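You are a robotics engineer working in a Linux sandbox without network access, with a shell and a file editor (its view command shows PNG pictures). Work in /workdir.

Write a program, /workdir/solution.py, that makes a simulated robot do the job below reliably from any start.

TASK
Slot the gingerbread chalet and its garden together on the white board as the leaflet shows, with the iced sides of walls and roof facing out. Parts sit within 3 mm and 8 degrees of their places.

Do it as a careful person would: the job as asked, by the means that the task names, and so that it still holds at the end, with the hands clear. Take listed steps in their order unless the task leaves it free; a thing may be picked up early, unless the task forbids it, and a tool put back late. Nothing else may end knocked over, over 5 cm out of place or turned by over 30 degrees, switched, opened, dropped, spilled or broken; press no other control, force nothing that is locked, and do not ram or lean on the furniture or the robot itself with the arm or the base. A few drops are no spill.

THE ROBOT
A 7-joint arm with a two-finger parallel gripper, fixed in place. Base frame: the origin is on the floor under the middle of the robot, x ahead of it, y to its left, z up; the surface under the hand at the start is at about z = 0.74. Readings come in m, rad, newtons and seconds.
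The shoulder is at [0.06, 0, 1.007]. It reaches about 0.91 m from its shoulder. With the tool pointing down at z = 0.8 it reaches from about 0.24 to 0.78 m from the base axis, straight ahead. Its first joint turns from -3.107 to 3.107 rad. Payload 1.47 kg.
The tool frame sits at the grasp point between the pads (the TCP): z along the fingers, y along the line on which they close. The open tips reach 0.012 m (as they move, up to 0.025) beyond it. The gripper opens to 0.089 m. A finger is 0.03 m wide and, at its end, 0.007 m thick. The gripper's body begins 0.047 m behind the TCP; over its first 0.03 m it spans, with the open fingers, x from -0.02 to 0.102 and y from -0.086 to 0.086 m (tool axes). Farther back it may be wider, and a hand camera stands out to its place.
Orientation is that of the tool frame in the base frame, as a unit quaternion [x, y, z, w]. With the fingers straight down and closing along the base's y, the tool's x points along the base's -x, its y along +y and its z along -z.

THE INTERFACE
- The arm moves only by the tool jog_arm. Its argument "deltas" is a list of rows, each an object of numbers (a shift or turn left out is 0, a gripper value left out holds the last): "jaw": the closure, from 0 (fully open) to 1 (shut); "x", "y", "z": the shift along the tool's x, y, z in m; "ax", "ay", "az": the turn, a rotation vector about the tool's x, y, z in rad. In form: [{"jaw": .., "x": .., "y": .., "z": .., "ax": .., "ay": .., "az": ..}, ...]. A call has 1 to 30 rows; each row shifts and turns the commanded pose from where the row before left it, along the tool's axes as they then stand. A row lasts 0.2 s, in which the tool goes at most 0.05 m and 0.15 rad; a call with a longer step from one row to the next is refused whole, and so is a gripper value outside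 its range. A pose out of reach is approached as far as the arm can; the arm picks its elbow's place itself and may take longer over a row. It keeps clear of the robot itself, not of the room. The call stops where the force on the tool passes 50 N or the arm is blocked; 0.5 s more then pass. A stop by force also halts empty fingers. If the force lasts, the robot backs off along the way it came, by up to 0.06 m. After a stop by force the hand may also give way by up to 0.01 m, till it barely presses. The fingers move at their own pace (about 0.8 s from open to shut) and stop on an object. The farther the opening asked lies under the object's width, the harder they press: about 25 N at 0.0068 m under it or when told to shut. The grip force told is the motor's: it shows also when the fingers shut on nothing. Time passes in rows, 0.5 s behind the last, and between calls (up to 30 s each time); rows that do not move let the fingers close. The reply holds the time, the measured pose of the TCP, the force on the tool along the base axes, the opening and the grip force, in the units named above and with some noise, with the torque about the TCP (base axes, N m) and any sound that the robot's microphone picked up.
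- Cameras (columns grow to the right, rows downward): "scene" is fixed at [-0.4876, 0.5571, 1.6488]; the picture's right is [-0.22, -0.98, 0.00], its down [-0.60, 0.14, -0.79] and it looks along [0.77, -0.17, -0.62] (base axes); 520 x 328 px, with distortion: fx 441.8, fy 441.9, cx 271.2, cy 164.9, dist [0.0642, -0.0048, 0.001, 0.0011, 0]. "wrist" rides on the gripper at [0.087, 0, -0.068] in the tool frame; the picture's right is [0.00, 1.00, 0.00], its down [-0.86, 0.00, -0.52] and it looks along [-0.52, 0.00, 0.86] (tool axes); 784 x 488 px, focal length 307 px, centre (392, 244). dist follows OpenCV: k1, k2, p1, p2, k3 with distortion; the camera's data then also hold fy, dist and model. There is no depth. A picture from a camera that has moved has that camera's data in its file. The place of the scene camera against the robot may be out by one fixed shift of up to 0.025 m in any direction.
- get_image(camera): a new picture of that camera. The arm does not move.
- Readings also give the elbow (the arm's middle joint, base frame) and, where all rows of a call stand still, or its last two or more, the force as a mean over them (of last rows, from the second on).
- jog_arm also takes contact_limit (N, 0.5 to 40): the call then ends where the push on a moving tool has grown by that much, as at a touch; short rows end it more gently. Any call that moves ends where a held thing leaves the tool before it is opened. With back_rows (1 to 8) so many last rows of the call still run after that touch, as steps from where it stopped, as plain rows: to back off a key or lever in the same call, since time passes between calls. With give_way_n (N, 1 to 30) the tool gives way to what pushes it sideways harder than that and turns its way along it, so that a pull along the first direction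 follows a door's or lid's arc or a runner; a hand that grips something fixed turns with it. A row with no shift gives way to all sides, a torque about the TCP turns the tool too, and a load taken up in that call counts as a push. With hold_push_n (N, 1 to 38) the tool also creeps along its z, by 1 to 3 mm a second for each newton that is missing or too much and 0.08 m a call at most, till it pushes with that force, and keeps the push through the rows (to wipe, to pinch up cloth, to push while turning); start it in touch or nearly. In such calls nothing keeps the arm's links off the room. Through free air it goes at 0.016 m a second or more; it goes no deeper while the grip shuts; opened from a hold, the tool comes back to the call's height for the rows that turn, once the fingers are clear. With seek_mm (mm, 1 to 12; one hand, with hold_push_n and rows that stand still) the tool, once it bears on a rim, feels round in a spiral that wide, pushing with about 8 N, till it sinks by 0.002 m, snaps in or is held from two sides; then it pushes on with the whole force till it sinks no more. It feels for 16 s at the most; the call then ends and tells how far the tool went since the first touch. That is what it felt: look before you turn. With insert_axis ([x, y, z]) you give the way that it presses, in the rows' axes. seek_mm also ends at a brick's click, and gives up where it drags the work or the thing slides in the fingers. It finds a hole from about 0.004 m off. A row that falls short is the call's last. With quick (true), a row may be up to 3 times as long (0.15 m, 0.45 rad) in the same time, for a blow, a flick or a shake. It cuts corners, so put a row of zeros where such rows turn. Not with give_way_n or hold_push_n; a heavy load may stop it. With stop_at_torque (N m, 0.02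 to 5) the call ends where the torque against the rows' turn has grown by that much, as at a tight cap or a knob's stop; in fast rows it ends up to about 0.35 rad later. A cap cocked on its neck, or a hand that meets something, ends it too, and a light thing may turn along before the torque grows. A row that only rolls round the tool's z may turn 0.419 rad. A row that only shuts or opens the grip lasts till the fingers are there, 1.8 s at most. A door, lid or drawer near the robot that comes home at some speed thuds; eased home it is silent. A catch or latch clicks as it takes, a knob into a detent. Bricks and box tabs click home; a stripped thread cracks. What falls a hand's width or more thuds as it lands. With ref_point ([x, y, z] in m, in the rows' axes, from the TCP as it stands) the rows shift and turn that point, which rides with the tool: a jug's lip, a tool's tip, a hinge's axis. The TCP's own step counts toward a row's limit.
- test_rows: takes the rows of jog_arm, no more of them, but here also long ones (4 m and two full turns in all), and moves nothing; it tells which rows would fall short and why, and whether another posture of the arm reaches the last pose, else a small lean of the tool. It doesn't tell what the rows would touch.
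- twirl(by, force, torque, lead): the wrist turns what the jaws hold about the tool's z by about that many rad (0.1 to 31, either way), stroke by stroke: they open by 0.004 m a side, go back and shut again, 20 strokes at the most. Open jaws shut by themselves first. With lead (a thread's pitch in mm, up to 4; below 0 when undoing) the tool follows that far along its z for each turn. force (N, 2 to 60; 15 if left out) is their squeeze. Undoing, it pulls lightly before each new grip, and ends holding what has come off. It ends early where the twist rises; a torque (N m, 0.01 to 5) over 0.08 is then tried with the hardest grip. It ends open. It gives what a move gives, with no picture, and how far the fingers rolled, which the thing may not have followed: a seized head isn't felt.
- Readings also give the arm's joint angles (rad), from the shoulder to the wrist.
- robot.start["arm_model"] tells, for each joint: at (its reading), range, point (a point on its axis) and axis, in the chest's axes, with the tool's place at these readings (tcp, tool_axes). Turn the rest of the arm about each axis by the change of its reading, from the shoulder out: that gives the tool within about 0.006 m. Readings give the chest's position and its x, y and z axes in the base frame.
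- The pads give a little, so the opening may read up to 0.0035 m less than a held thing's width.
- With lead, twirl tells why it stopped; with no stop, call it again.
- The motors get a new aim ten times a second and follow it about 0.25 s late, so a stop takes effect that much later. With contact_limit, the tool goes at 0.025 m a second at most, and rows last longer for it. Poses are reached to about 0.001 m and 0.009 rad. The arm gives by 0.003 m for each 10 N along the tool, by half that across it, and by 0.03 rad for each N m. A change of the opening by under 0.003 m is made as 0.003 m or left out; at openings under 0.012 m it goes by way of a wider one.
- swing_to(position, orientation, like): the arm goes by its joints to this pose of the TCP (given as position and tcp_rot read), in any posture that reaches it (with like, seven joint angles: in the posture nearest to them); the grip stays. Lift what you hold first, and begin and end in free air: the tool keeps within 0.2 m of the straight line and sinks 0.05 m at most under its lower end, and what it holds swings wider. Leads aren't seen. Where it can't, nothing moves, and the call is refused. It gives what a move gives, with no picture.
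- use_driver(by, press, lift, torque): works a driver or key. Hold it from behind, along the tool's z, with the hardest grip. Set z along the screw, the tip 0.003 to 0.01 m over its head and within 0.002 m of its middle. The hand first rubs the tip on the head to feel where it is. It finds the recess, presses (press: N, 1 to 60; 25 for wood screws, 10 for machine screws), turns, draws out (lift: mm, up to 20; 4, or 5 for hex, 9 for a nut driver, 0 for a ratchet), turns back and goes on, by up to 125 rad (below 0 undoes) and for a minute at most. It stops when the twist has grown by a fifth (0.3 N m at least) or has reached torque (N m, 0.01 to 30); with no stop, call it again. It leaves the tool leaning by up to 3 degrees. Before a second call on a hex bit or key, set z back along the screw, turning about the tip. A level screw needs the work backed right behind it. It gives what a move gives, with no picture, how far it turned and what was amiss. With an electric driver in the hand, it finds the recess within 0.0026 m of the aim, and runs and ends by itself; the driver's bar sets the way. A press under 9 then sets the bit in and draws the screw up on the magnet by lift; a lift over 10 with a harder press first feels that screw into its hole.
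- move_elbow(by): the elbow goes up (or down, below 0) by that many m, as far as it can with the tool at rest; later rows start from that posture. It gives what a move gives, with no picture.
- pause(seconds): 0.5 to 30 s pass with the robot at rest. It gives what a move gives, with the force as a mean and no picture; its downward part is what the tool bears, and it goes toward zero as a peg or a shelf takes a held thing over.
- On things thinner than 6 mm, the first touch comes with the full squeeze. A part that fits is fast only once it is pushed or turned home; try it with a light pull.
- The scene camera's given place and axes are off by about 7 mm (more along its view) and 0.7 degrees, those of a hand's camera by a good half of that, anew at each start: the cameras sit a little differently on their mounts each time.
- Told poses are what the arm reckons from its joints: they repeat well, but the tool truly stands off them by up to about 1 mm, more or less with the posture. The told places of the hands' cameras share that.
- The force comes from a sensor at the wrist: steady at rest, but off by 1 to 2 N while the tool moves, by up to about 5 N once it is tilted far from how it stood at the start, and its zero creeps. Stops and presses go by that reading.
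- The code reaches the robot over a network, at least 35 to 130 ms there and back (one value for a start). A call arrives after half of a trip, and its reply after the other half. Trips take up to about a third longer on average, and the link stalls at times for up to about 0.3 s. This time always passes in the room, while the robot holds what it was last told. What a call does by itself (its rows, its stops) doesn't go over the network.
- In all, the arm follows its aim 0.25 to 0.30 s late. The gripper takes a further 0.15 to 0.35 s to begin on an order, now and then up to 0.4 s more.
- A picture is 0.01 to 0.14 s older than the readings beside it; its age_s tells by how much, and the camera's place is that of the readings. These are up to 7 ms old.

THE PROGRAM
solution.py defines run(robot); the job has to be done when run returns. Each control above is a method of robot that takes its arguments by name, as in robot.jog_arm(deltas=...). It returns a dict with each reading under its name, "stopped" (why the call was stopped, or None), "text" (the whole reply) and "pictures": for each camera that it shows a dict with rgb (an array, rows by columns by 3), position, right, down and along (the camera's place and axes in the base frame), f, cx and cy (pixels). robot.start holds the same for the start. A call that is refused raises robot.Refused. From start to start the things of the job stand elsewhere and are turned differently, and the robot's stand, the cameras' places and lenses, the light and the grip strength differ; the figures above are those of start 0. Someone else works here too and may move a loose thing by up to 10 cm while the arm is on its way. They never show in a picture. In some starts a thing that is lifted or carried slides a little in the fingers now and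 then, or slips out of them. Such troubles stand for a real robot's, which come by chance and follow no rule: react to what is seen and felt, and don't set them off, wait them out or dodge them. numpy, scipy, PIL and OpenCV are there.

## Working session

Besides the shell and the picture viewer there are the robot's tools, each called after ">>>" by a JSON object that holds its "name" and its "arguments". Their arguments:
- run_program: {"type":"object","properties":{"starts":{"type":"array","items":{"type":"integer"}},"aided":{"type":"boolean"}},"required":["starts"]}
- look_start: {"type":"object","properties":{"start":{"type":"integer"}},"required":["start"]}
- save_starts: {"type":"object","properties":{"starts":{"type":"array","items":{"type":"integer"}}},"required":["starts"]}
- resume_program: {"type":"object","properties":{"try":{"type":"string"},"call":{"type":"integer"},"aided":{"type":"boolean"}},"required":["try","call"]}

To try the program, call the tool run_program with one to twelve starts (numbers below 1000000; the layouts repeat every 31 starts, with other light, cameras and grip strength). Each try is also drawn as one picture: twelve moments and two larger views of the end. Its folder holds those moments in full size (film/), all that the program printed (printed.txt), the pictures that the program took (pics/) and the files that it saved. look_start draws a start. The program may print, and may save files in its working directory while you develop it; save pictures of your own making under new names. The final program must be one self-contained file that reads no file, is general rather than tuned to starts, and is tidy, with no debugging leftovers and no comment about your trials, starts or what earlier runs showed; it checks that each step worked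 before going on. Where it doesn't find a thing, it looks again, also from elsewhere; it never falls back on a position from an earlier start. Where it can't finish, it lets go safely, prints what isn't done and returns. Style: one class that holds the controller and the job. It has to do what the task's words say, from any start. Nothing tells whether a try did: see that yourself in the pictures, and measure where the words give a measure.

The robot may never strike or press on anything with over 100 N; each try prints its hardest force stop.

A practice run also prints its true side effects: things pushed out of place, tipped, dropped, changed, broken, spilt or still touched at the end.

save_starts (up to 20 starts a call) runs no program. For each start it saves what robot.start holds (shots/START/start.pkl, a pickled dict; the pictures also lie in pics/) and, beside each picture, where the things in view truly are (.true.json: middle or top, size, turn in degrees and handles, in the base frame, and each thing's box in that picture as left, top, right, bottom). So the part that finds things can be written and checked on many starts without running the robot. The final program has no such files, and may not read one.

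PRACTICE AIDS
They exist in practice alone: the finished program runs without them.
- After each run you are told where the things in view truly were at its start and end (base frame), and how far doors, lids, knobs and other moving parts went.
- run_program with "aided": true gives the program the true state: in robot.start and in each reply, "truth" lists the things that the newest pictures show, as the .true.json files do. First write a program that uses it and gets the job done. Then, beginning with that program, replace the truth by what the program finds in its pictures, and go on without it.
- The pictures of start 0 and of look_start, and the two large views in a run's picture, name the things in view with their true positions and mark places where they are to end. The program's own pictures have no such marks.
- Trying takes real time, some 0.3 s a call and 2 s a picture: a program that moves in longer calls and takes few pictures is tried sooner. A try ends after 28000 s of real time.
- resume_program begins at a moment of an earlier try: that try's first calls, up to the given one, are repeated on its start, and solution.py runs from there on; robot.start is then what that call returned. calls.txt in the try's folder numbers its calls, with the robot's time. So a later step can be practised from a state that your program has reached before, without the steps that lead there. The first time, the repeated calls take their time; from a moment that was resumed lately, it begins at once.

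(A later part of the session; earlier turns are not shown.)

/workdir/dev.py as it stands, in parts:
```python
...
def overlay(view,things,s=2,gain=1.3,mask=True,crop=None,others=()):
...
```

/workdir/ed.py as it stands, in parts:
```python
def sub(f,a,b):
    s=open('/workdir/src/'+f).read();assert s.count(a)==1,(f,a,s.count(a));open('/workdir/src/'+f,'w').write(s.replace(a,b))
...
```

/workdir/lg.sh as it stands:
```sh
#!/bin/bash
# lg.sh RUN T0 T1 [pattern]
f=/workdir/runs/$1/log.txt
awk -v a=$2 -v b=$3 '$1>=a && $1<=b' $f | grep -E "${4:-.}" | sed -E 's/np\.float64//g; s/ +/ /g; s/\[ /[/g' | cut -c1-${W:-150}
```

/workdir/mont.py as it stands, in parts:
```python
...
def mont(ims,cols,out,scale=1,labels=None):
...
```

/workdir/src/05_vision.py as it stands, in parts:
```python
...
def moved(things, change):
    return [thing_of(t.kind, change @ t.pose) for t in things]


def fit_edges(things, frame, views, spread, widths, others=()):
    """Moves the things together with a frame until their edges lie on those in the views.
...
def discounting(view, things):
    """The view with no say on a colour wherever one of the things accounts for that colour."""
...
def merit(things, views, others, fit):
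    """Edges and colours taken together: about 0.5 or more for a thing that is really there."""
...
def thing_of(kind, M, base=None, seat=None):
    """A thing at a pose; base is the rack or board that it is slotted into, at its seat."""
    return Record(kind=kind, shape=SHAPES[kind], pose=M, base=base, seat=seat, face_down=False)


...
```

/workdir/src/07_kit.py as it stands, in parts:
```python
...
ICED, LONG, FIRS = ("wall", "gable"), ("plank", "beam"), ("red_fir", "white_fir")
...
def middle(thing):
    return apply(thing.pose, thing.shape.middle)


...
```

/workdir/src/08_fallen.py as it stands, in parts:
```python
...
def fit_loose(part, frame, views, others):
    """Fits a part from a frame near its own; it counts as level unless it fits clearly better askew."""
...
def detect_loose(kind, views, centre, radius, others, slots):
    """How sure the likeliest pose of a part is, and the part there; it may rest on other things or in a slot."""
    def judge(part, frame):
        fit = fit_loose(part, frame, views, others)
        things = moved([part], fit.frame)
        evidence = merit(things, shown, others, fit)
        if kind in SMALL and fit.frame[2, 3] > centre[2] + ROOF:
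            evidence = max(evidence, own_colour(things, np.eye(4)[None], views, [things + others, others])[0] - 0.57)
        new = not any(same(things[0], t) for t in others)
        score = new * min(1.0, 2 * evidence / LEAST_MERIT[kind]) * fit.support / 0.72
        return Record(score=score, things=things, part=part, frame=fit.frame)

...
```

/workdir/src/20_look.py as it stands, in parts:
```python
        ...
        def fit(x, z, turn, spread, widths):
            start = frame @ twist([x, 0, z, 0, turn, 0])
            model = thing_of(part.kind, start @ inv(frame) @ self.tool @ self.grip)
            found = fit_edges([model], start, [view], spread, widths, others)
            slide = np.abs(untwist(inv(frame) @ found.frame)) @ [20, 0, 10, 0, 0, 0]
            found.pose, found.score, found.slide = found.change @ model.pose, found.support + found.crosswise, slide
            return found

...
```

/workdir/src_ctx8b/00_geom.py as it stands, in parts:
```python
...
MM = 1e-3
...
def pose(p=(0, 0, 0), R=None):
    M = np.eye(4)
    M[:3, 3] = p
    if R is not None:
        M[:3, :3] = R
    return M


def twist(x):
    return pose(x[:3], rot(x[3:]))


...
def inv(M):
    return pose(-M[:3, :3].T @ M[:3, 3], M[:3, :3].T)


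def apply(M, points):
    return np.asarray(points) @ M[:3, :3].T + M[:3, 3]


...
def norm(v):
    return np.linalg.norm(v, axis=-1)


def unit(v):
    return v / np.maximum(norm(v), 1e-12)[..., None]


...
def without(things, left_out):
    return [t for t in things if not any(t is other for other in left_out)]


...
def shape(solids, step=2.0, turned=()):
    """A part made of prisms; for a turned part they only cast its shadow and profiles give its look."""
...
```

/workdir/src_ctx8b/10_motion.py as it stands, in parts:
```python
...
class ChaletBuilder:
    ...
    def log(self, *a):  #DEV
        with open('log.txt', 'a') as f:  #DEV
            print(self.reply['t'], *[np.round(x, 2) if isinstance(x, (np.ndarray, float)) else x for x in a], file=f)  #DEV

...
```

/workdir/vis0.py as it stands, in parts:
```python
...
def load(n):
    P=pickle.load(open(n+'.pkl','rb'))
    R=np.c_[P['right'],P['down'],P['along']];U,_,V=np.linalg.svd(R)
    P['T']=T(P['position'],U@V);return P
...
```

```bash
cd /workdir; for s in 0 2 5 10 11; do echo "== $s"; W=150 ./lg.sh 033_start$s 100 3000 'STOPOVER \(|TROUBLE the|TROUBLE no|clasp [2-9][0-9]|confirm [rw]|DRAG \[' | sed -E 's/array.*//' | head -32; done
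```

```text
== 0
165.4 confirm red_fir 1.21 [0.44 0.52 0.8 ] [-0. 0.01 1. ] err [0.4 -0.3 -0.2] tilt 1 yaw -46.0 None
282.3 confirm red_fir 1.3 [0.38 0.67 0.76] [0.01 0.9 -0.44] err [0.5 -1. -0.3] tilt 116 yaw -43.0 None
282.3 STOPOVER ((32.6092933156209), (0.5481938825007848), (0.0500000000000001), 
318.8 clasp 49.1 1.5 [-0.48 0.65 -0.39]
321.5 clasp 47.3 18.2 [-0.4 0.64 -0.21]
323.9 clasp 48.9 0.6 [-0.34 0.68 -0.49]
326.3 clasp 48.3 1.3 [-0.37 0.67 -0.51]
329.2 clasp 48.1 1.5 [-0.35 0.66 -0.51]
331.6 clasp 46.7 0.1 [-0.41 0.66 -0.51]
333.8 clasp 45.9 0.2 [-0.43 0.65 -0.52]
336.3 clasp 44.8 0.1 [-0.4 0.63 -0.52]
338.7 clasp 44.0 0.0 [-0.4 0.64 -0.53]
341.5 clasp 42.9 0.0 [-0.42 0.66 -0.51]
344.2 clasp 41.6 0.0 [-0.4 0.66 -0.52]
346.6 clasp 40.8 0.1 [-0.4 0.66 -0.51]
349.0 clasp 39.7 0.1 [-0.37 0.65 -0.51]
351.5 clasp 38.9 0.1 [-0.36 0.65 -0.51]
353.7 clasp 37.5 0.0 [-0.37 0.67 -0.53]
356.4 clasp 36.7 0.0 [-0.36 0.64 -0.55]
358.8 clasp 35.6 0.1 [-0.34 0.61 -0.55]
361.2 clasp 34.8 0.1 [-0.36 0.61 -0.57]
363.6 clasp 33.5 0.0 [-0.39 0.59 -0.54]
366.1 clasp 32.7 0.1 [-0.38 0.59 -0.51]
368.3 clasp 31.6 0.0 [-0.38 0.57 -0.51]
371.0 clasp 30.8 0.0 [-0.37 0.56 -0.5 ]
373.4 clasp 29.7 0.0 [-0.35 0.57 -0.51]
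375.6 clasp 28.9 0.2 [-0.34 0.56 -0.54]
376.9 TROUBLE the red_fir is not where it was
402.6 confirm red_fir 1.3 [0.39 0.67 0.76] [0.04 0.93 -0.38] err [0.1 -0.7 -0.6] tilt 113 yaw -40.0 None
402.6 STOPOVER ((3.4637967469761395), (1.3084861585538856), (0.05000000000000013), 
435.4 clasp 49.1 0.7 [-0.25 0.24 -0.13]
437.8 clasp 49.1 0.5 [-0.02 0.31 -0.31]
== 2
157.4 confirm red_fir 1.27 [0.55 0.47 0.8 ] [-0. 0. 1.] err [0. 0.3 0.7] tilt 0 yaw -48.0 None
266.4 confirm red_fir 0.7 [0.44 0.54 0.77] [0.32 0.01 0.95] err [-6.7 7.6 -10.5] tilt 26 yaw -46.0 None
326.8 confirm red_fir 1.21 [0.45 0.54 0.78] [0.44 -0. 0.9 ] err [0.5 0.3 -0.1] tilt 26 yaw -46.0 None
492.4 confirm white_fir 1.26 [0.48 0.54 0.79] [0. 0.01 1. ] err [0.4 -0.4 0. ] tilt 1 yaw -48.0 None
680.6 confirm white_fir 1.24 [0.61 0.38 0.79] [0. -0. 1.] err [-0. 0.3 0.3] tilt 0 yaw -47.0 None
== 5
152.1 confirm red_fir 1.28 [0.39 0.56 0.78] [0. 0. 1.] err [-0.3 -0.2 0.6] tilt 0 yaw -45.0 None
272.4 confirm red_fir 1.29 [0.26 0.66 0.8 ] [-0. 0.01 1. ] err [-0.2 -0.5 -0.5] tilt 1 yaw -45.0 None
414.3 confirm white_fir 1.3 [0.32 0.61 0.79] [0. 0. 1.] err [-0.8 -0.7 0.4] tilt 0 yaw -43.0 None
583.0 confirm white_fir 1.31 [0.4 0.5 0.79] [-0. 0. 1.] err [-1.1 -0.7 -0. ] tilt 0 yaw -45.0 None
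== 10
155.2 confirm red_fir 0.99 [0.46 0.44 0.8 ] [-0. 0. 1.] err [-0.6 -0.6 0.3] tilt 0 yaw -47.0 None
289.1 confirm red_fir -0.01 [0.43 0.19 0.78] [0.15 -0.01 0.99] err [-39.6 -251.8 -17.7] tilt 0 yaw -47.0 None
313.6 confirm red_fir -0.0 [0.43 0.2 0.78] [0.18 0.09 0.98] err [-39.9 -247.8 -16.3] tilt 0 yaw -47.0 None
337.4 confirm red_fir 1.18 [0.46 0.44 0.8 ] [-0. 0.01 1. ] err [-0.2 -0.3 -0.2] tilt 0 yaw -47.0 None
447.8 confirm red_fir 0.99 [0.33 0.58 0.8 ] [-0. -0. 1.] err [-0.9 -0.3 -0.7] tilt 0 yaw -47.0 None
506.8 confirm red_fir 1.05 [0.33 0.58 0.8 ] [-0. 0. 1.] err [-1.3 -0.2 -0.4] tilt 0 yaw -47.0 None
616.2 confirm white_fir 1.0 [0.38 0.5 0.77] [0. -0.01 1. ] err [-0.9 -0.5 0.2] tilt 0 yaw -47.0 None
720.4 TROUBLE no white_fir is in sight
== 11
148.2 confirm red_fir 1.26 [0.31 0.63 0.8 ] [-0. 0.01 1. ] err [1.6 0.5 -0.1] tilt 0 yaw -45.0 None
265.6 confirm red_fir 1.27 [0.45 0.51 0.8 ] [-0. -0.01 1. ] err [1. 0.3 0.3] tilt 0 yaw -44.0 None
386.8 confirm white_fir 1.26 [0.36 0.54 0.77] [-0. -0. 1.] err [1.2 0.3 0.5] tilt 0 yaw -42.0 None
535.8 confirm white_fir 1.3 [0.49 0.48 0.79] [0. -0. 1.] err [0.9 0.1 0.6] tilt 0 yaw -46.0 None
```

```bash
cd /workdir && W=130 ./lg.sh 033_start0 402 3000 'STOPOVER \(|TROUBLE the|TROUBLE no|clasp [2-9][0-9]|confirm [rw]|DRAG \[|PLAN' | sed -E 's/array.*//; s/\[-?[0-9]\.[0-9]* ?-?[0-9.]* ?-?[0-9.]* ?\]$//' | tr '\n' '|' | cut -c1-3500; echo; W=100 ./lg.sh 033_start10 590 620 view; cat t27.py | head -20
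```

```text
402.6 confirm red_fir 1.3 [0.39 0.67 0.76] [0.04 0.93 -0.38] err [0.1 -0.7 -0.6] tilt 113 yaw -40.0 None|402.6 STOPOVER ((3.4637967469761395), (1.3084861585538856), (0.05000000000000013), |435.4 clasp 49.1 0.7 |437.8 clasp 49.1 0.5 |440.2 clasp 48.3 2.1 |497.3 confirm red_fir 1.37 [0.49 0.34 0.76] [0. 1. -0.] err [-0.3 -0.7 -1. ] tilt 90 yaw -130.0 None|497.3 STOPOVER ((4.562499999999973), (1.4802864756202707), (0.07299999999999958), |536.9 clasp 75.3 1.8 |539.5 clasp 72.9 1.0 |542.9 clasp 72.1 2.8 |598.9 confirm red_fir 1.36 [0.53 0.3 0.76] [0. 1. -0.] err [0.4 -1.3 -1.2] tilt 90 yaw -131.0 None|598.9 STOPOVER ((3.6733113556160917), (1.8675047128012925), (0.050000000000000266), |632.2 clasp 48.9 1.1 |634.4 clasp 49.1 0.7 |636.6 clasp 48.9 1.2 |639.1 clasp 48.3 0.7 |641.5 clasp 48.3 2.2 |703.3 confirm red_fir 1.34 [0.53 0.3 0.76] [-0. 1. 0.] err [0.5 -1. -0.5] tilt 90 yaw 2.0 None|703.3 STOPOVER ((4.699577838903896), (0.7813010472120501), (0.07299999999999804), |736.3 clasp 71.6 1.4 |738.8 clasp 72.4 1.8 |741.0 clasp 71.6 1.3 |743.4 clasp 71.6 1.6 |745.9 clasp 71.3 2.2 |803.1 confirm red_fir 1.37 [0.49 0.35 0.76] [-0. 1. -0.] err [0.3 -0.9 -0.9] tilt 90 yaw 46.0 None|803.1 PLAN red_fir 5.84 0.0 [0. 0. 0.04 -1.84 -1.84 0.63] board|838.6 clasp 38.3 2.4 |945.5 TROUBLE the red_fir slipped out of the fingers|966.0 confirm red_fir 1.29 [0.46 0.18 0.76] [0. 1. 0.] err [0.5 -0.4 -0.3] tilt 90 yaw 134.0 None|966.0 STOPOVER ((4.699577838903544), (0.10446740645744017), (0.0729999999999924), |997.0 clasp 72.4 0.3 |999.5 clasp 71.3 2.2 |1056.7 confirm red_fir 1.37 [0.53 0.3 0.76] [-0. 1. 0.] err [-0.3 -1.5 -0.7] tilt 90 yaw 43.0 None|1056.7 PLAN red_fir 9.58 0.0 [-0.01 -0. 0.04 -1.66 1.66 -0.84] board|1086.5 clasp 38.3 2.3 |1140.9 TROUBLE the red_fir slipped out of the fingers|1160.8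 confirm red_fir 1.28 [0.46 0.18 0.76] [-0. 1. 0.] err [-0.2 -1.1 0. ] tilt 90 yaw 134.0 None|1160.8 STOPOVER ((4.562499999998078), (0.23152791161016442), (0.07299999999996926), |1192.5 clasp 72.1 1.0 |1194.9 clasp 72.4 0.7 |1197.5 clasp 72.1 0.9 |1200.0 clasp 71.6 1.4 |1202.2 clasp 71.3 1.5 |1204.4 clasp 71.3 2.1 |1266.0 confirm red_fir 1.37 [0.53 0.3 0.76] [-0. 1. 0.] err [0.5 -1.3 -0.8] tilt 90 yaw 43.0 None|1266.0 STOPOVER ((2.0), (1.9213300874545858), 0.039, |1299.0 clasp 38.3 2.2 |1361.9 confirm red_fir 1.37 [0.45 0.39 0.76] [0. 1. 0.] err [0. -0.6 -0.7] tilt 90 yaw -138.0 None|1361.9 STOPOVER ((3.262077838908851), (1.7075120899159946), (0.050000000000077316), |1400.8 clasp 48.9 1.2 |1403.2 clasp 48.9 0.4 |1406.5 clasp 49.7 0.1 |1408.9 clasp 47.5 2.1 |1457.2 confirm red_fir 1.32 [0.45 0.39 0.76] [0. 1. 0.] err [-0.1 -0.8 -0.5] tilt 90 yaw -137.0 None|1457.2 PLAN red_fir 4.51 0.0 [-0. 0. 0.04 -1.93 -1.93 0.52] board|1490.5 clasp 38.1 1.6 |1492.9 clasp 38.1 1.2 |1494.9 clasp 38.1 1.6 |1497.3 clasp 37.5 1.6 |1499.8 clasp 37.5 2.4 |1652.9 PLAN white_fir 2.05 14.0 [0. -0. 0.08 0. 3.14 0. ] board|1696.4 confirm white_fir 1.25 [0.42 0.59 0.79] [0. 0. 1.] err [0.4 -1.1 -0.1] tilt 0 yaw -48.0 None|1696.4 PLAN white_fir 2.36 14.0 [0. 0. 0.08 0. 3.14 0. ] board|1837.5 PLAN white_fir 2.05 14.0 [0. 0. 0.08 0. 3.14 0. ] board|1880.0 confirm white_fir 1.25 [0.48 0.48 0.79] [0. 0. 1.] err [0.1 -0.9 -0.2] tilt 0 yaw -47.0 None|1880.0 PLAN white_fir 2.05 14.0 [-0. -0. 0.08 0. 3.14 0. ] board|

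605.6 view 90
609.5 view 91
611.6 view 92
616.2 view 93
exec(open('/workdir/dev.py').read())
import re
def sets(run,t0,t1,kind):
    ks,out=[],[]
    for l in open(f'runs/{run}/log.txt'):
        w=l.split()
        if w[1]=='view': ks.append(int(w[2]))
        if w[1]=='confirm' and w[2]==kind and t0<float(w[0])<t1: out.append((float(w[0]),ks[-4:],w[3]))
    return out
def get(run,ks,name):
    L=[load(run,k) for k in ks];tr=[t for t in L[0][0]['truth'] if name in t['name']][0]
    return [l[1] for l in L],L[0][2],tr
if __name__=='__main__':
    S=sets('030_start154',1320,1610,'chimney');print(S)
    ims=[]
    for t,ks,s in (S[0],S[4],S[5]):
        V,th,tr=get('030_start154',ks,'chimney')
        for v in V:
            c=project(v,np.array(tr['centre']))[0]
            ims.append(cv2.getRectSubPix(np.clip(v.rgb[...,::-1]*1.3,0,255).astype(np.uint8),(190,130),tuple(map(float,c))))
```

```bash
cd /workdir; W=140 ./lg.sh 033_start0 838 946 'grip|slid|held|DOWN|EARLY|hold' ; W=110 ./lg.sh 033_start0 915 946 creep | tail -8; echo; W=140 ./lg.sh 033_start0 1086 1141 'grip|slid|held|DOWN|EARLY|hold'; W=110 ./lg.sh 033_start0 1100 1141 creep | tail -8
```

```text
845.8 grip [0.21 -0.24 -0. -3.2 -12.5 7.97] 163 0.98 0.98 -0.19
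845.8 held err [-0.3 -0.9 0.4] tilt 0 yaw 134.0 board err [1.2 -0.4 0.5] tilt 0 yaw -46.0 to go [-0.55 -1.1 122.11 -11.36 -6.3 -6.63]
850.6 grip [0.05 -0.04 0.39 2.16 -17.69 0.19] 164 0.98 0.96 -0.23
850.6 held err [0. -1.1 0.2] tilt 1 yaw 135.0 board err [1.2 -0.4 0.6] tilt 0 yaw -46.0 to go [1.14 -0.7 27.12 -20.72 -9.8 2.25]
860.3 grip [-0.04 -0. -0.14 4.29 -14.5 -0.1 ] 151 0.97 0.98 -0.24
860.3 held err [-0.2 -0.3 0.3] tilt 2 yaw 135.0 board err [1.3 -0.4 0.3] tilt 0 yaw -46.0 to go [0.17 -0.05 8.47 -12.31 -0.69 -0.03]
860.3 DOWN red_fir [0. 0.] 8.47 short 0.0
861.7 grip [-0. 0.01 0.02 -1.19 1.59 -0.05] 162 0.96 0.96 -0.23
861.7 held err [-0.5 -0.4 -0.3] tilt 2 yaw 134.0 board err [1.4 -0.4 0.7] tilt 0 yaw -46.0 to go [0.62 0.38 16.54 -8.82 -1.51 0.66]
886.7 grip [-0.21 -0.04 -0.29 8.49 -24.3 0.04] 151 0.93 0.91 -0.22
886.7 held err [-0.1 0.1 0.1] tilt 5 yaw 135.0 board err [1.3 -0.4 0.6] tilt 0 yaw -46.0 to go [1.25 -1.47 8.12 -23.71 2.16 -5.19]
886.7 DOWN red_fir [1. 0.] 8.12 short 0.0
888.1 grip [-0.13 0.02 -0.44 -1.04 16.5 -0.15] 162 0.95 0.93 -0.25
888.1 held err [-0.1 -0.2 -0.4] tilt 5 yaw 135.0 board err [1.2 -0.4 0.4] tilt 0 yaw -46.0 to go [0.82 -0.45 16.78 -5.14 2.19 -3.58]
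897.8 grip [-2.300e-01 -1.000e-02 -2.700e-01 -2.220e+00 -1.622e+01 -3.800e-01] 153 0.8 0.91 -0.25
897.8 held err [0.1 -0.1 -0.1] tilt 6 yaw 135.0 board err [1.2 -0.8 0.5] tilt 0 yaw -46.0 to go [0.08 -0.91 8.07 -15.07 -5.19 1.37]
897.8 DOWN red_fir [-1. 0.] 8.07 short 0.0
899.2 grip [-0.17 -0.02 0.05 -0.4 2.43 -0.26] 164 0.81 0.91 -0.23
899.2 held err [-0.2 -0. -0.1] tilt 6 yaw 135.0 board err [1.3 -0.5 0.4] tilt 0 yaw -46.0 to go [-0.03 -1.17 16.16 -10.73 -5.38 2.93]
907.5 grip [-0.24 0.09 -0.49 0.97 -7.45 -0.13] 150 0.92 0.89 -0.26
907.5 held err [0.6 -0.3 0. ] tilt 7 yaw 134.0 board err [1.3 -0.5 0.5] tilt 0 yaw -46.0 to go [1.35 0. 8.08 -11.66 0.62 -5.46]
907.5 DOWN red_fir [0. 0.9] 8.08 short 0.0
908.9 grip [-0.18 -0. -0.08 0.07 13.61 0.13] 161 0.95 0.96 -0.23
908.9 held err [-0.3 -0.5 -0.2] tilt 7 yaw 134.0 board err [1.2 -0.4 0.6] tilt 0 yaw -46.0 to go [0.98 -0.53 16.9 2.84 0.25 -6.45]
918.2 grip [-0.27 -0.06 -0.45 -6.09 -4.89 0.26] 150 0.8 0.89 -0.19
918.2 held err [0.1 -0.9 -0.1] tilt 7 yaw 135.0 board err [1.4 -0.5 0.4] tilt 0 yaw -46.0 to go [-0.67 -0. 8.07 -3.14 -4.71 5.81]
918.2 DOWN red_fir [0. -0.9] 8.07 short 0.0
919.6 grip [-2.800e-01 -2.000e-02 -2.900e-01 -7.000e-02 2.342e+01 -1.400e-01] 161 0.84 0.92 -0.22
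919.6 held err [-0.3 -0.1 0.2] tilt 7 yaw 135.0 board err [1.5 -0.4 0.6] tilt 0 yaw -46.0 to go [-0.82 0. 17.19 21.46 -4.63 5.58]
933.6 grip [-0.26 0.04 -0.95 3.21 16.16 0.12] 153 0.94 0.85 -0.24
933.6 held err [-0. -0.7 -0. ] tilt 7 yaw 134.0 board err [1.2 -0.4 0.4] tilt 0 yaw -46.0 to go [0.58 3.44 8.17 14.86 -0.9 -0.13]
933.6 DOWN red_fir [2. 0.] 8.17 short 0.0
935.0 grip [-0.22 0. -0.49 -0.16 21.63 0.2 ] 169 0.95 0.9 -0.26
935.0 held err [-0. -0.8 0.2] tilt 7 yaw 134.0 board err [1.3 -0.4 0.5] tilt 0 yaw -46.0 to go [0.57 3.82 16.33 37.66 -0.84 -0.13]
944.4 EARLY stopped in row 1: the held thing left the tool; the commanded pose is now the measured one [] [0.76 0.86 -0.32 1.34 0.05 1.6 -0.
945.5 hold? 37.3 0.0
931.7 creep 10.77 [0.41 -0.3 -0. ] [0.15 0.17 0.34] 1.7 m
933.6 creep 10.07 [0.41 -0.3 -0. ] [0.15 0.14 1.93] 2.2 m
937.4 creep 15.31 [0.18 -0.17 -0. ] [0. 0. 0.] 2.3 m
938.2 creep 14.31 [-0.02 -0.47 -0. ] [-0.09 -0.01 0.01] 1.2 
940.3 creep 13.61 [-0.52 0.03 0. ] [-0.07 -0.1 0.02] 1.6 m
941.1 creep 12.31 [-0.32 -0.07 0. ] [-0.06 -0.29 0. ] 2.0 
942.0 creep 11.41 [0.47 -0.27 -0. ] [-0.05 0.17 0.1 ] 1.5 
944.0 creep 10.91 [-0.13 -0.17 0. ] [-0.19 -0.1 0.02] 0.1 m

1099.2 grip [-0.55 -0.04 0.19 1.65 -3.46 1.44] 131 0.97 0.98 -0.16
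1099.2 held err [-0.1 0.1 -0.8] tilt 1 yaw 134.0 board err [0.8 -0.9 0.7] tilt 0 yaw -46.0 to go [-4.98 -12.92 122.84 1.87 0.33 -3.28]
1104.1 grip [-0.09 0. -0.03 -1.94 -2.37 0.19] 132 0.93 0.86 -0.18
1104.1 held err [0.3 0.3 -0.9] tilt 0 yaw 134.0 board err [0.8 -0.2 0.4] tilt 0 yaw -46.0 to go [0.45 -0.8 26.91 -0.96 -2.63 -4.9 ]
1139.8 EARLY stopped in row 1: the held thing left the tool; the commanded pose is now the measured one [] [0.66 1.48 -0.61 0.33 0.31 2.29 2
1140.9 hold? 37.3 0.0
1126.7 creep 11.06 [0.27 -0.32 0. ] [0.26 0.29 -0.34] 2.8 m
1128.6 creep 10.96 [0.27 -0.32 0. ] [0.28 0.29 -0.35] 2.1 m
1129.4 creep 9.86 [0.27 -0.13 -0. ] [-0.05 0.15 0.12] 2.6 
1131.3 creep 9.16 [0.27 0.17 -0. ] [0.04 0.72 2.26] 2.5 m
1133.2 creep 8.96 [-0.41 0.32 0. ] [0.63 0.39 -0.2 ] 1.9 m
1135.3 creep 8.96 [-0.03 0.56 -0. ] [0.35 0.63 -0.47] 2.8 m
1137.2 creep 8.06 [1.07 0.25 -0. ] [0.55 0.44 1.35] 2.9 m
1139.2 creep 7.26 [0.17 0.85 -0. ] [0.48 0.29 -0.3 ] 0.1 m
```

```bash
cd /workdir && cat > t33.py <<'E'
exec(open('/workdir/t27.py').read().split("if __name__")[0])
L=[load('033_start10',k) for k in (90,91,92,93)];V=[l[1] for l in L];th=L[0][2]
tr=np.array([0.379,0.498,0.772])
s,T_=detect_loose('white_fir',V,np.array([.38,.5,.74]),.06,th,[]);p=T_[0];print(s,middle(p))
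part=thing_of('white_fir',pose(-p.shape.middle));fit=fit_loose(part,p.pose@inv(part.pose),V,th)
print('support',fit.support,fit.count,'merit',merit(moved([part],fit.frame),[discounting(v,th) for v in V],th,fit))
mont([overlay(v,[p],3,1.5,False,(380,380),th) for v in V],4,'v/a.png',1)
E
python t33.py; grep -n "def merit" -A14 src/05_vision.py
```

```text
0.9954583861427968 [0.38 0.5  0.77]
support 0.7161904761904762 522 merit 0.24919094334299133
279:def merit(things, views, others, fit):
280-    """Edges and colours taken together: about 0.5 or more for a thing that is really there."""
281-    if things[-1].kind == "board":
282-        things, others = things[-1:], list(things[:-1]) + list(others)
283-    hiding = [list(things) + list(others), list(others)]
284-    margin = 3.5 * np.median([project(v, things[0].pose[:3, 3])[1] / v.f for v in views])
285-    return fit.support * colour_score(probes(things, 250, max(margin, 3 * MM)), np.eye(4)[None], views, hiding)[0]
286-
287-
288-def thing_of(kind, M, base=None, seat=None):
289-    """A thing at a pose; base is the rack or board that it is slotted into, at its seat."""
290-    return Record(kind=kind, shape=SHAPES[kind], pose=M, base=base, seat=seat, face_down=False)
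291-
292-
293-def resting(kind, R=np.eye(3)):
```

View /workdir/v/a.png

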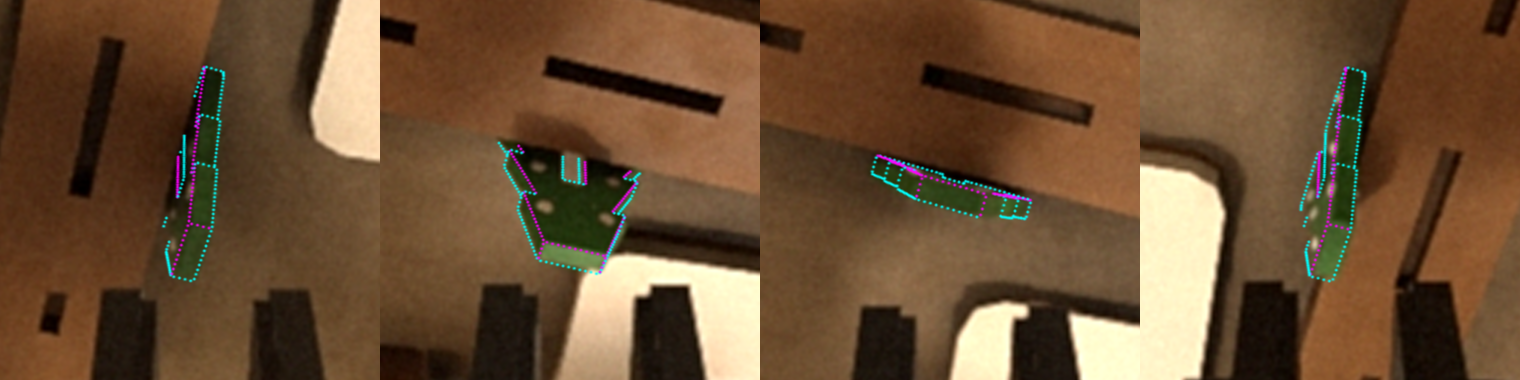

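```bash
cd /workdir && cat > /tmp/p.py <<'E'
exec(open('/workdir/ed.py').read())
sub('08_fallen.py','''* fit.support / 0.72
''','''* fit.support / (0.65 if kind in FIRS else 0.72)
''')
E
python /tmp/p.py; cat > t34.py <<'E'
exec(open('/workdir/dev.py').read())
ks=[int(l.split()[2]) for l in open('runs/033_start0/log.txt') if l.split()[1]=='view' and (845<float(l.split()[0])<936 or 1099<float(l.split()[0])<1105 or 1490<float(l.split()[0])<1640)]
for k in ks:
    d,v,th=load('033_start0',k);H=[t for t in th if t.held]
    if not H: continue
    p=H[0];others=without(th,[p]);tr=min((t for t in d['truth'] if 'red-dot' in t['name']),key=lambda t:norm(middle(p)-t['centre']))
    fr=pose(apply(p.pose,[0,0,.023]),d['tool'][:3,:3]);out=[]
    for turn in (-.16,-.08,0,.08,.16):
        st=fr@twist([0,0,0,0,turn,0]);m=thing_of(p.kind,st@inv(fr)@p.pose)
        f=fit_edges([m],st,[v],[.3*MM,.3*MM,.3*MM,.02,.08,.02],[2*MM,MM,MM],others);M=f.change@m.pose
        out.append(f'{np.degrees(np.arcsin(M[2,1])):5.1f}/{f.support+f.crosswise:.2f}')
    print(k,'true',tr['tilt'],'prior %.1f'%np.degrees(np.arcsin(p.pose[2,1])),*out,'ray',round(abs(unit(middle(p)-v.camera[:3,3])@p.pose[:3,1]),2))
E
python t34.py; grep -n "def fit_edges" -A62 src/05_vision.py
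```

```text
69 true 0 prior -0.1  -2.1/1.96  -1.9/1.96  -1.3/1.96  -0.8/1.96  -0.5/1.96 ray 1.0
70 true 1 prior -0.2  -2.9/1.94  -2.3/1.96  -1.8/1.96  -1.5/1.96  -1.1/1.96 ray 1.0
71 true 2 prior 0.1  -2.6/1.92  -1.7/1.95  -0.9/1.95  -0.3/1.95   0.3/1.91 ray 1.0
72 true 2 prior -0.6  -1.3/1.92  -0.9/1.92  -0.5/1.93  -0.1/1.93   0.3/1.96 ray 1.0
73 true 5 prior 0.1  -2.1/1.80  -0.7/1.84   0.6/1.87   1.8/1.83   2.2/1.80 ray 1.0
74 true 5 prior -1.2  -0.1/1.89   0.6/1.88   1.0/1.90   1.6/1.92   2.3/1.91 ray 1.0
75 true 6 prior 0.1  -1.1/1.76  -0.6/1.76   0.1/1.79   1.7/1.82   3.5/1.53 ray 1.0
76 true 6 prior -0.7  -0.5/1.74   0.1/1.76   0.9/1.81   1.4/1.81   2.2/1.78 ray 1.0
77 true 7 prior -0.2  -1.4/1.78   0.3/1.89   2.3/1.93   3.1/1.90   3.7/1.85 ray 1.0
78 true 7 prior -0.6   0.7/1.92   2.1/1.94   2.9/1.87   3.6/1.87   4.6/1.86 ray 1.0
79 true 7 prior 0.1  -0.0/1.66   1.8/1.61   2.5/1.57   3.6/1.51   4.9/1.59 ray 1.0
80 true 7 prior -0.1   2.2/1.79   3.2/1.81   3.9/1.82   5.2/1.85   6.1/1.87 ray 1.0
81 true 7 prior -0.1   0.2/1.82   1.4/1.84   2.3/1.86   2.9/1.84   3.8/1.78 ray 1.0
82 true 7 prior 0.9   2.4/1.86   2.9/1.85   3.4/1.87   3.8/1.83   4.4/1.83 ray 1.0
95 true 1 prior -0.3   7.6/0.45  -0.1/1.95  -0.1/1.95  -0.2/1.95  -9.1/1.25 ray 0.25
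96 true 0 prior -0.4   8.9/1.10  -0.3/1.78  -0.3/1.78  -0.3/1.77  -8.9/0.72 ray 0.25
121 true 0 prior -0.1  -1.4/1.94  -1.1/1.94  -0.6/1.94  -0.2/1.94   0.4/1.91 ray 0.99
122 true 0 prior 0.1  -3.0/1.80  -2.6/1.84  -2.4/1.83  -1.7/1.89  -1.4/1.89 ray 0.99
123 true 2 prior 0.2  -1.6/1.65  -1.2/1.69  -0.8/1.68  -0.1/1.67   2.6/1.72 ray 0.98
124 true 2 prior -0.7   0.1/1.61   0.7/1.61   1.4/1.77   1.7/1.77   2.8/1.77 ray 0.98
125 true 3 prior 0.1  -4.0/1.50  -2.6/1.60   0.1/1.60   0.8/1.58   1.6/1.67 ray 0.98
126 true 3 prior -0.1   0.6/1.71   1.2/1.74   1.5/1.75   2.3/1.77   4.2/1.74 ray 0.98
127 true 3 prior 0.2  -1.0/1.77  -0.0/1.73   1.2/1.84   1.9/1.87   4.3/1.87 ray 0.99
128 true 3 prior 0.4   0.6/1.74   1.0/1.78   1.4/1.78   2.0/1.81   3.8/1.84 ray 0.99
129 true 3 prior 0.1  -3.9/1.61  -2.5/1.59  -1.2/1.63  -0.1/1.66   0.9/1.78 ray 0.99
130 true 3 prior -0.8  -1.2/1.65   0.9/1.78   1.5/1.75   2.6/1.78   2.9/1.75 ray 0.99
131 true 2 prior 0.2  -4.5/1.66  -4.6/1.62  -2.1/1.65  -1.0/1.68  -0.5/1.65 ray 0.99
132 true 2 prior -1.5  -2.1/1.74  -1.4/1.85  -0.9/1.82   0.2/1.87   1.2/1.84 ray 0.98
133 true 4 prior 0.1  -1.2/1.65  -0.7/1.65  -0.2/1.70   0.3/1.72   1.3/1.81 ray 0.98
134 true 4 prior -0.5   1.1/1.82   1.8/1.84   2.6/1.85   3.8/1.86   4.1/1.87 ray 0.98
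135 true 1 prior 0.0  -1.0/1.48   0.2/1.53   1.2/1.41   3.0/1.32   5.1/1.37 ray 0.99
87:def fit_edges(things, frame, views, spread, widths, others=()):
88-    """Moves the things together with a frame until their edges lie on those in the views.
89-
90-    The spread says how far each of the frame's six coordinates is expected to be off.  Outlines may look
91-    a little swollen or shrunk, which must not be taken for nearness."""
92-    now, swell, stiffness = frame, 0.0, np.diag(np.r_[spread, 0.3 * MM] ** -2.0)
93-    information, hits = stiffness, []
94-    for width in widths:
95-        sets = []
96-        for view in views:
97-            points, directions, outward = visible_edges(view, moved(things, now @ inv(frame)), others)
98-            if len(points) >= 8:
99-                sorts = np.c_[norm(outward) > 0, np.abs(directions @ now[:3, 1]) > 0.7]
100-                match = edge_matches(view, points + swell * outward, directions, width)
101-                sets.append((view, apply(inv(now), points), outward @ now[:3, :3], sorts, match))
102-        for narrowing in (0.6, 0.5, 0.4, 0.3, 0.25, 0.25):
103-            information, pull, hits = stiffness.copy(), -stiffness @ np.r_[untwist(inv(frame) @ now), swell], []
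104-            for view, local, side, sorts, match in sets:
105-                uv, depth = project(view, apply(now, local + swell * side))
106-                miss = match.found - (uv * match.across).sum(1)[:, None]
107-                sigma = max(narrowing * match.reach, 0.55)
108-                weight = match.weight * np.exp(-0.5 * (miss / sigma) ** 2)
109-                hits.append(np.c_[weight.max(1) > 0.1, sorts])
110-                weight /= (weight.sum(1, keepdims=True) + 0.25) * sigma ** 2 * 4
111-                slope = np.c_[view.f * match.across, -((uv - view.centre) * match.across).sum(1)] / depth[:, None]
112-                slope = slope @ view.camera[:3, :3].T @ now[:3, :3]
113-                slope = np.c_[slope, np.cross(local, slope), (slope * side).sum(1)]
114-                information += slope.T @ (slope * weight.sum(1)[:, None])
115-                pull += slope.T @ (weight * miss).sum(1)
116-            step = np.linalg.solve(information, pull)
117-            now, swell = now @ twist(step[:6]), swell + step[6]
118-    hit, outline, crosswise = np.vstack(hits + [np.zeros((0, 3), bool)]).T
119-    return Record(frame=now, change=now @ inv(frame), covariance=np.linalg.inv(information)[:6, :6],
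120-                  swell=swell,  #DEV
121-                  count=int(outline.sum()), support=hit[outline].sum() / (outline.sum() + 3),
122-                  crosswise=hit[crosswise].sum() / (crosswise.sum() + 1))
123-
124-
125-def hand_eye(sightings, board):
126-    """The camera's error on its mount and the board's pose, from (told camera, fit of the board) pairs."""
127-    wobble = np.diag(np.square([0.5 * MM] * 3 + [0.002] * 3))
128-    weights = [np.linalg.cholesky(np.linalg.inv(fit.covariance + wobble)).T for _, fit in sightings]
129-
130-    def misfit(x):
131-        rows = [w @ untwist(inv(told @ twist(x[:6]) @ fit.seen) @ board @ twist(x[6:]))
132-                for w, (told, fit) in zip(weights, sightings)]
133-        return np.r_[np.concatenate(rows), x[:3] / 0.01, x[3:6] / 0.02, x[9:11] / 0.001]
134-
135-    x = least_squares(misfit, np.zeros(12), loss="soft_l1", f_scale=2.0, x_scale=MM).x
136-    return twist(x[:6]), board @ twist(x[6:]), np.abs(misfit(x)[:-8]).reshape(-1, 6).max(1)
137-
138-
139-def chroma(rgb):
140-    tone = np.log(rgb + 5.0)
141-    return tone[..., :2] - tone[..., 1:]
142-
143-
144-def white_of(view):
145-    """The tint of the brightest things in a view that holds the board."""
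146-    blue = view.smooth[..., 2]
147-    return np.median(chroma(view.smooth[blue >= np.percentile(blue, 92)]), 0)
148-
149-
```

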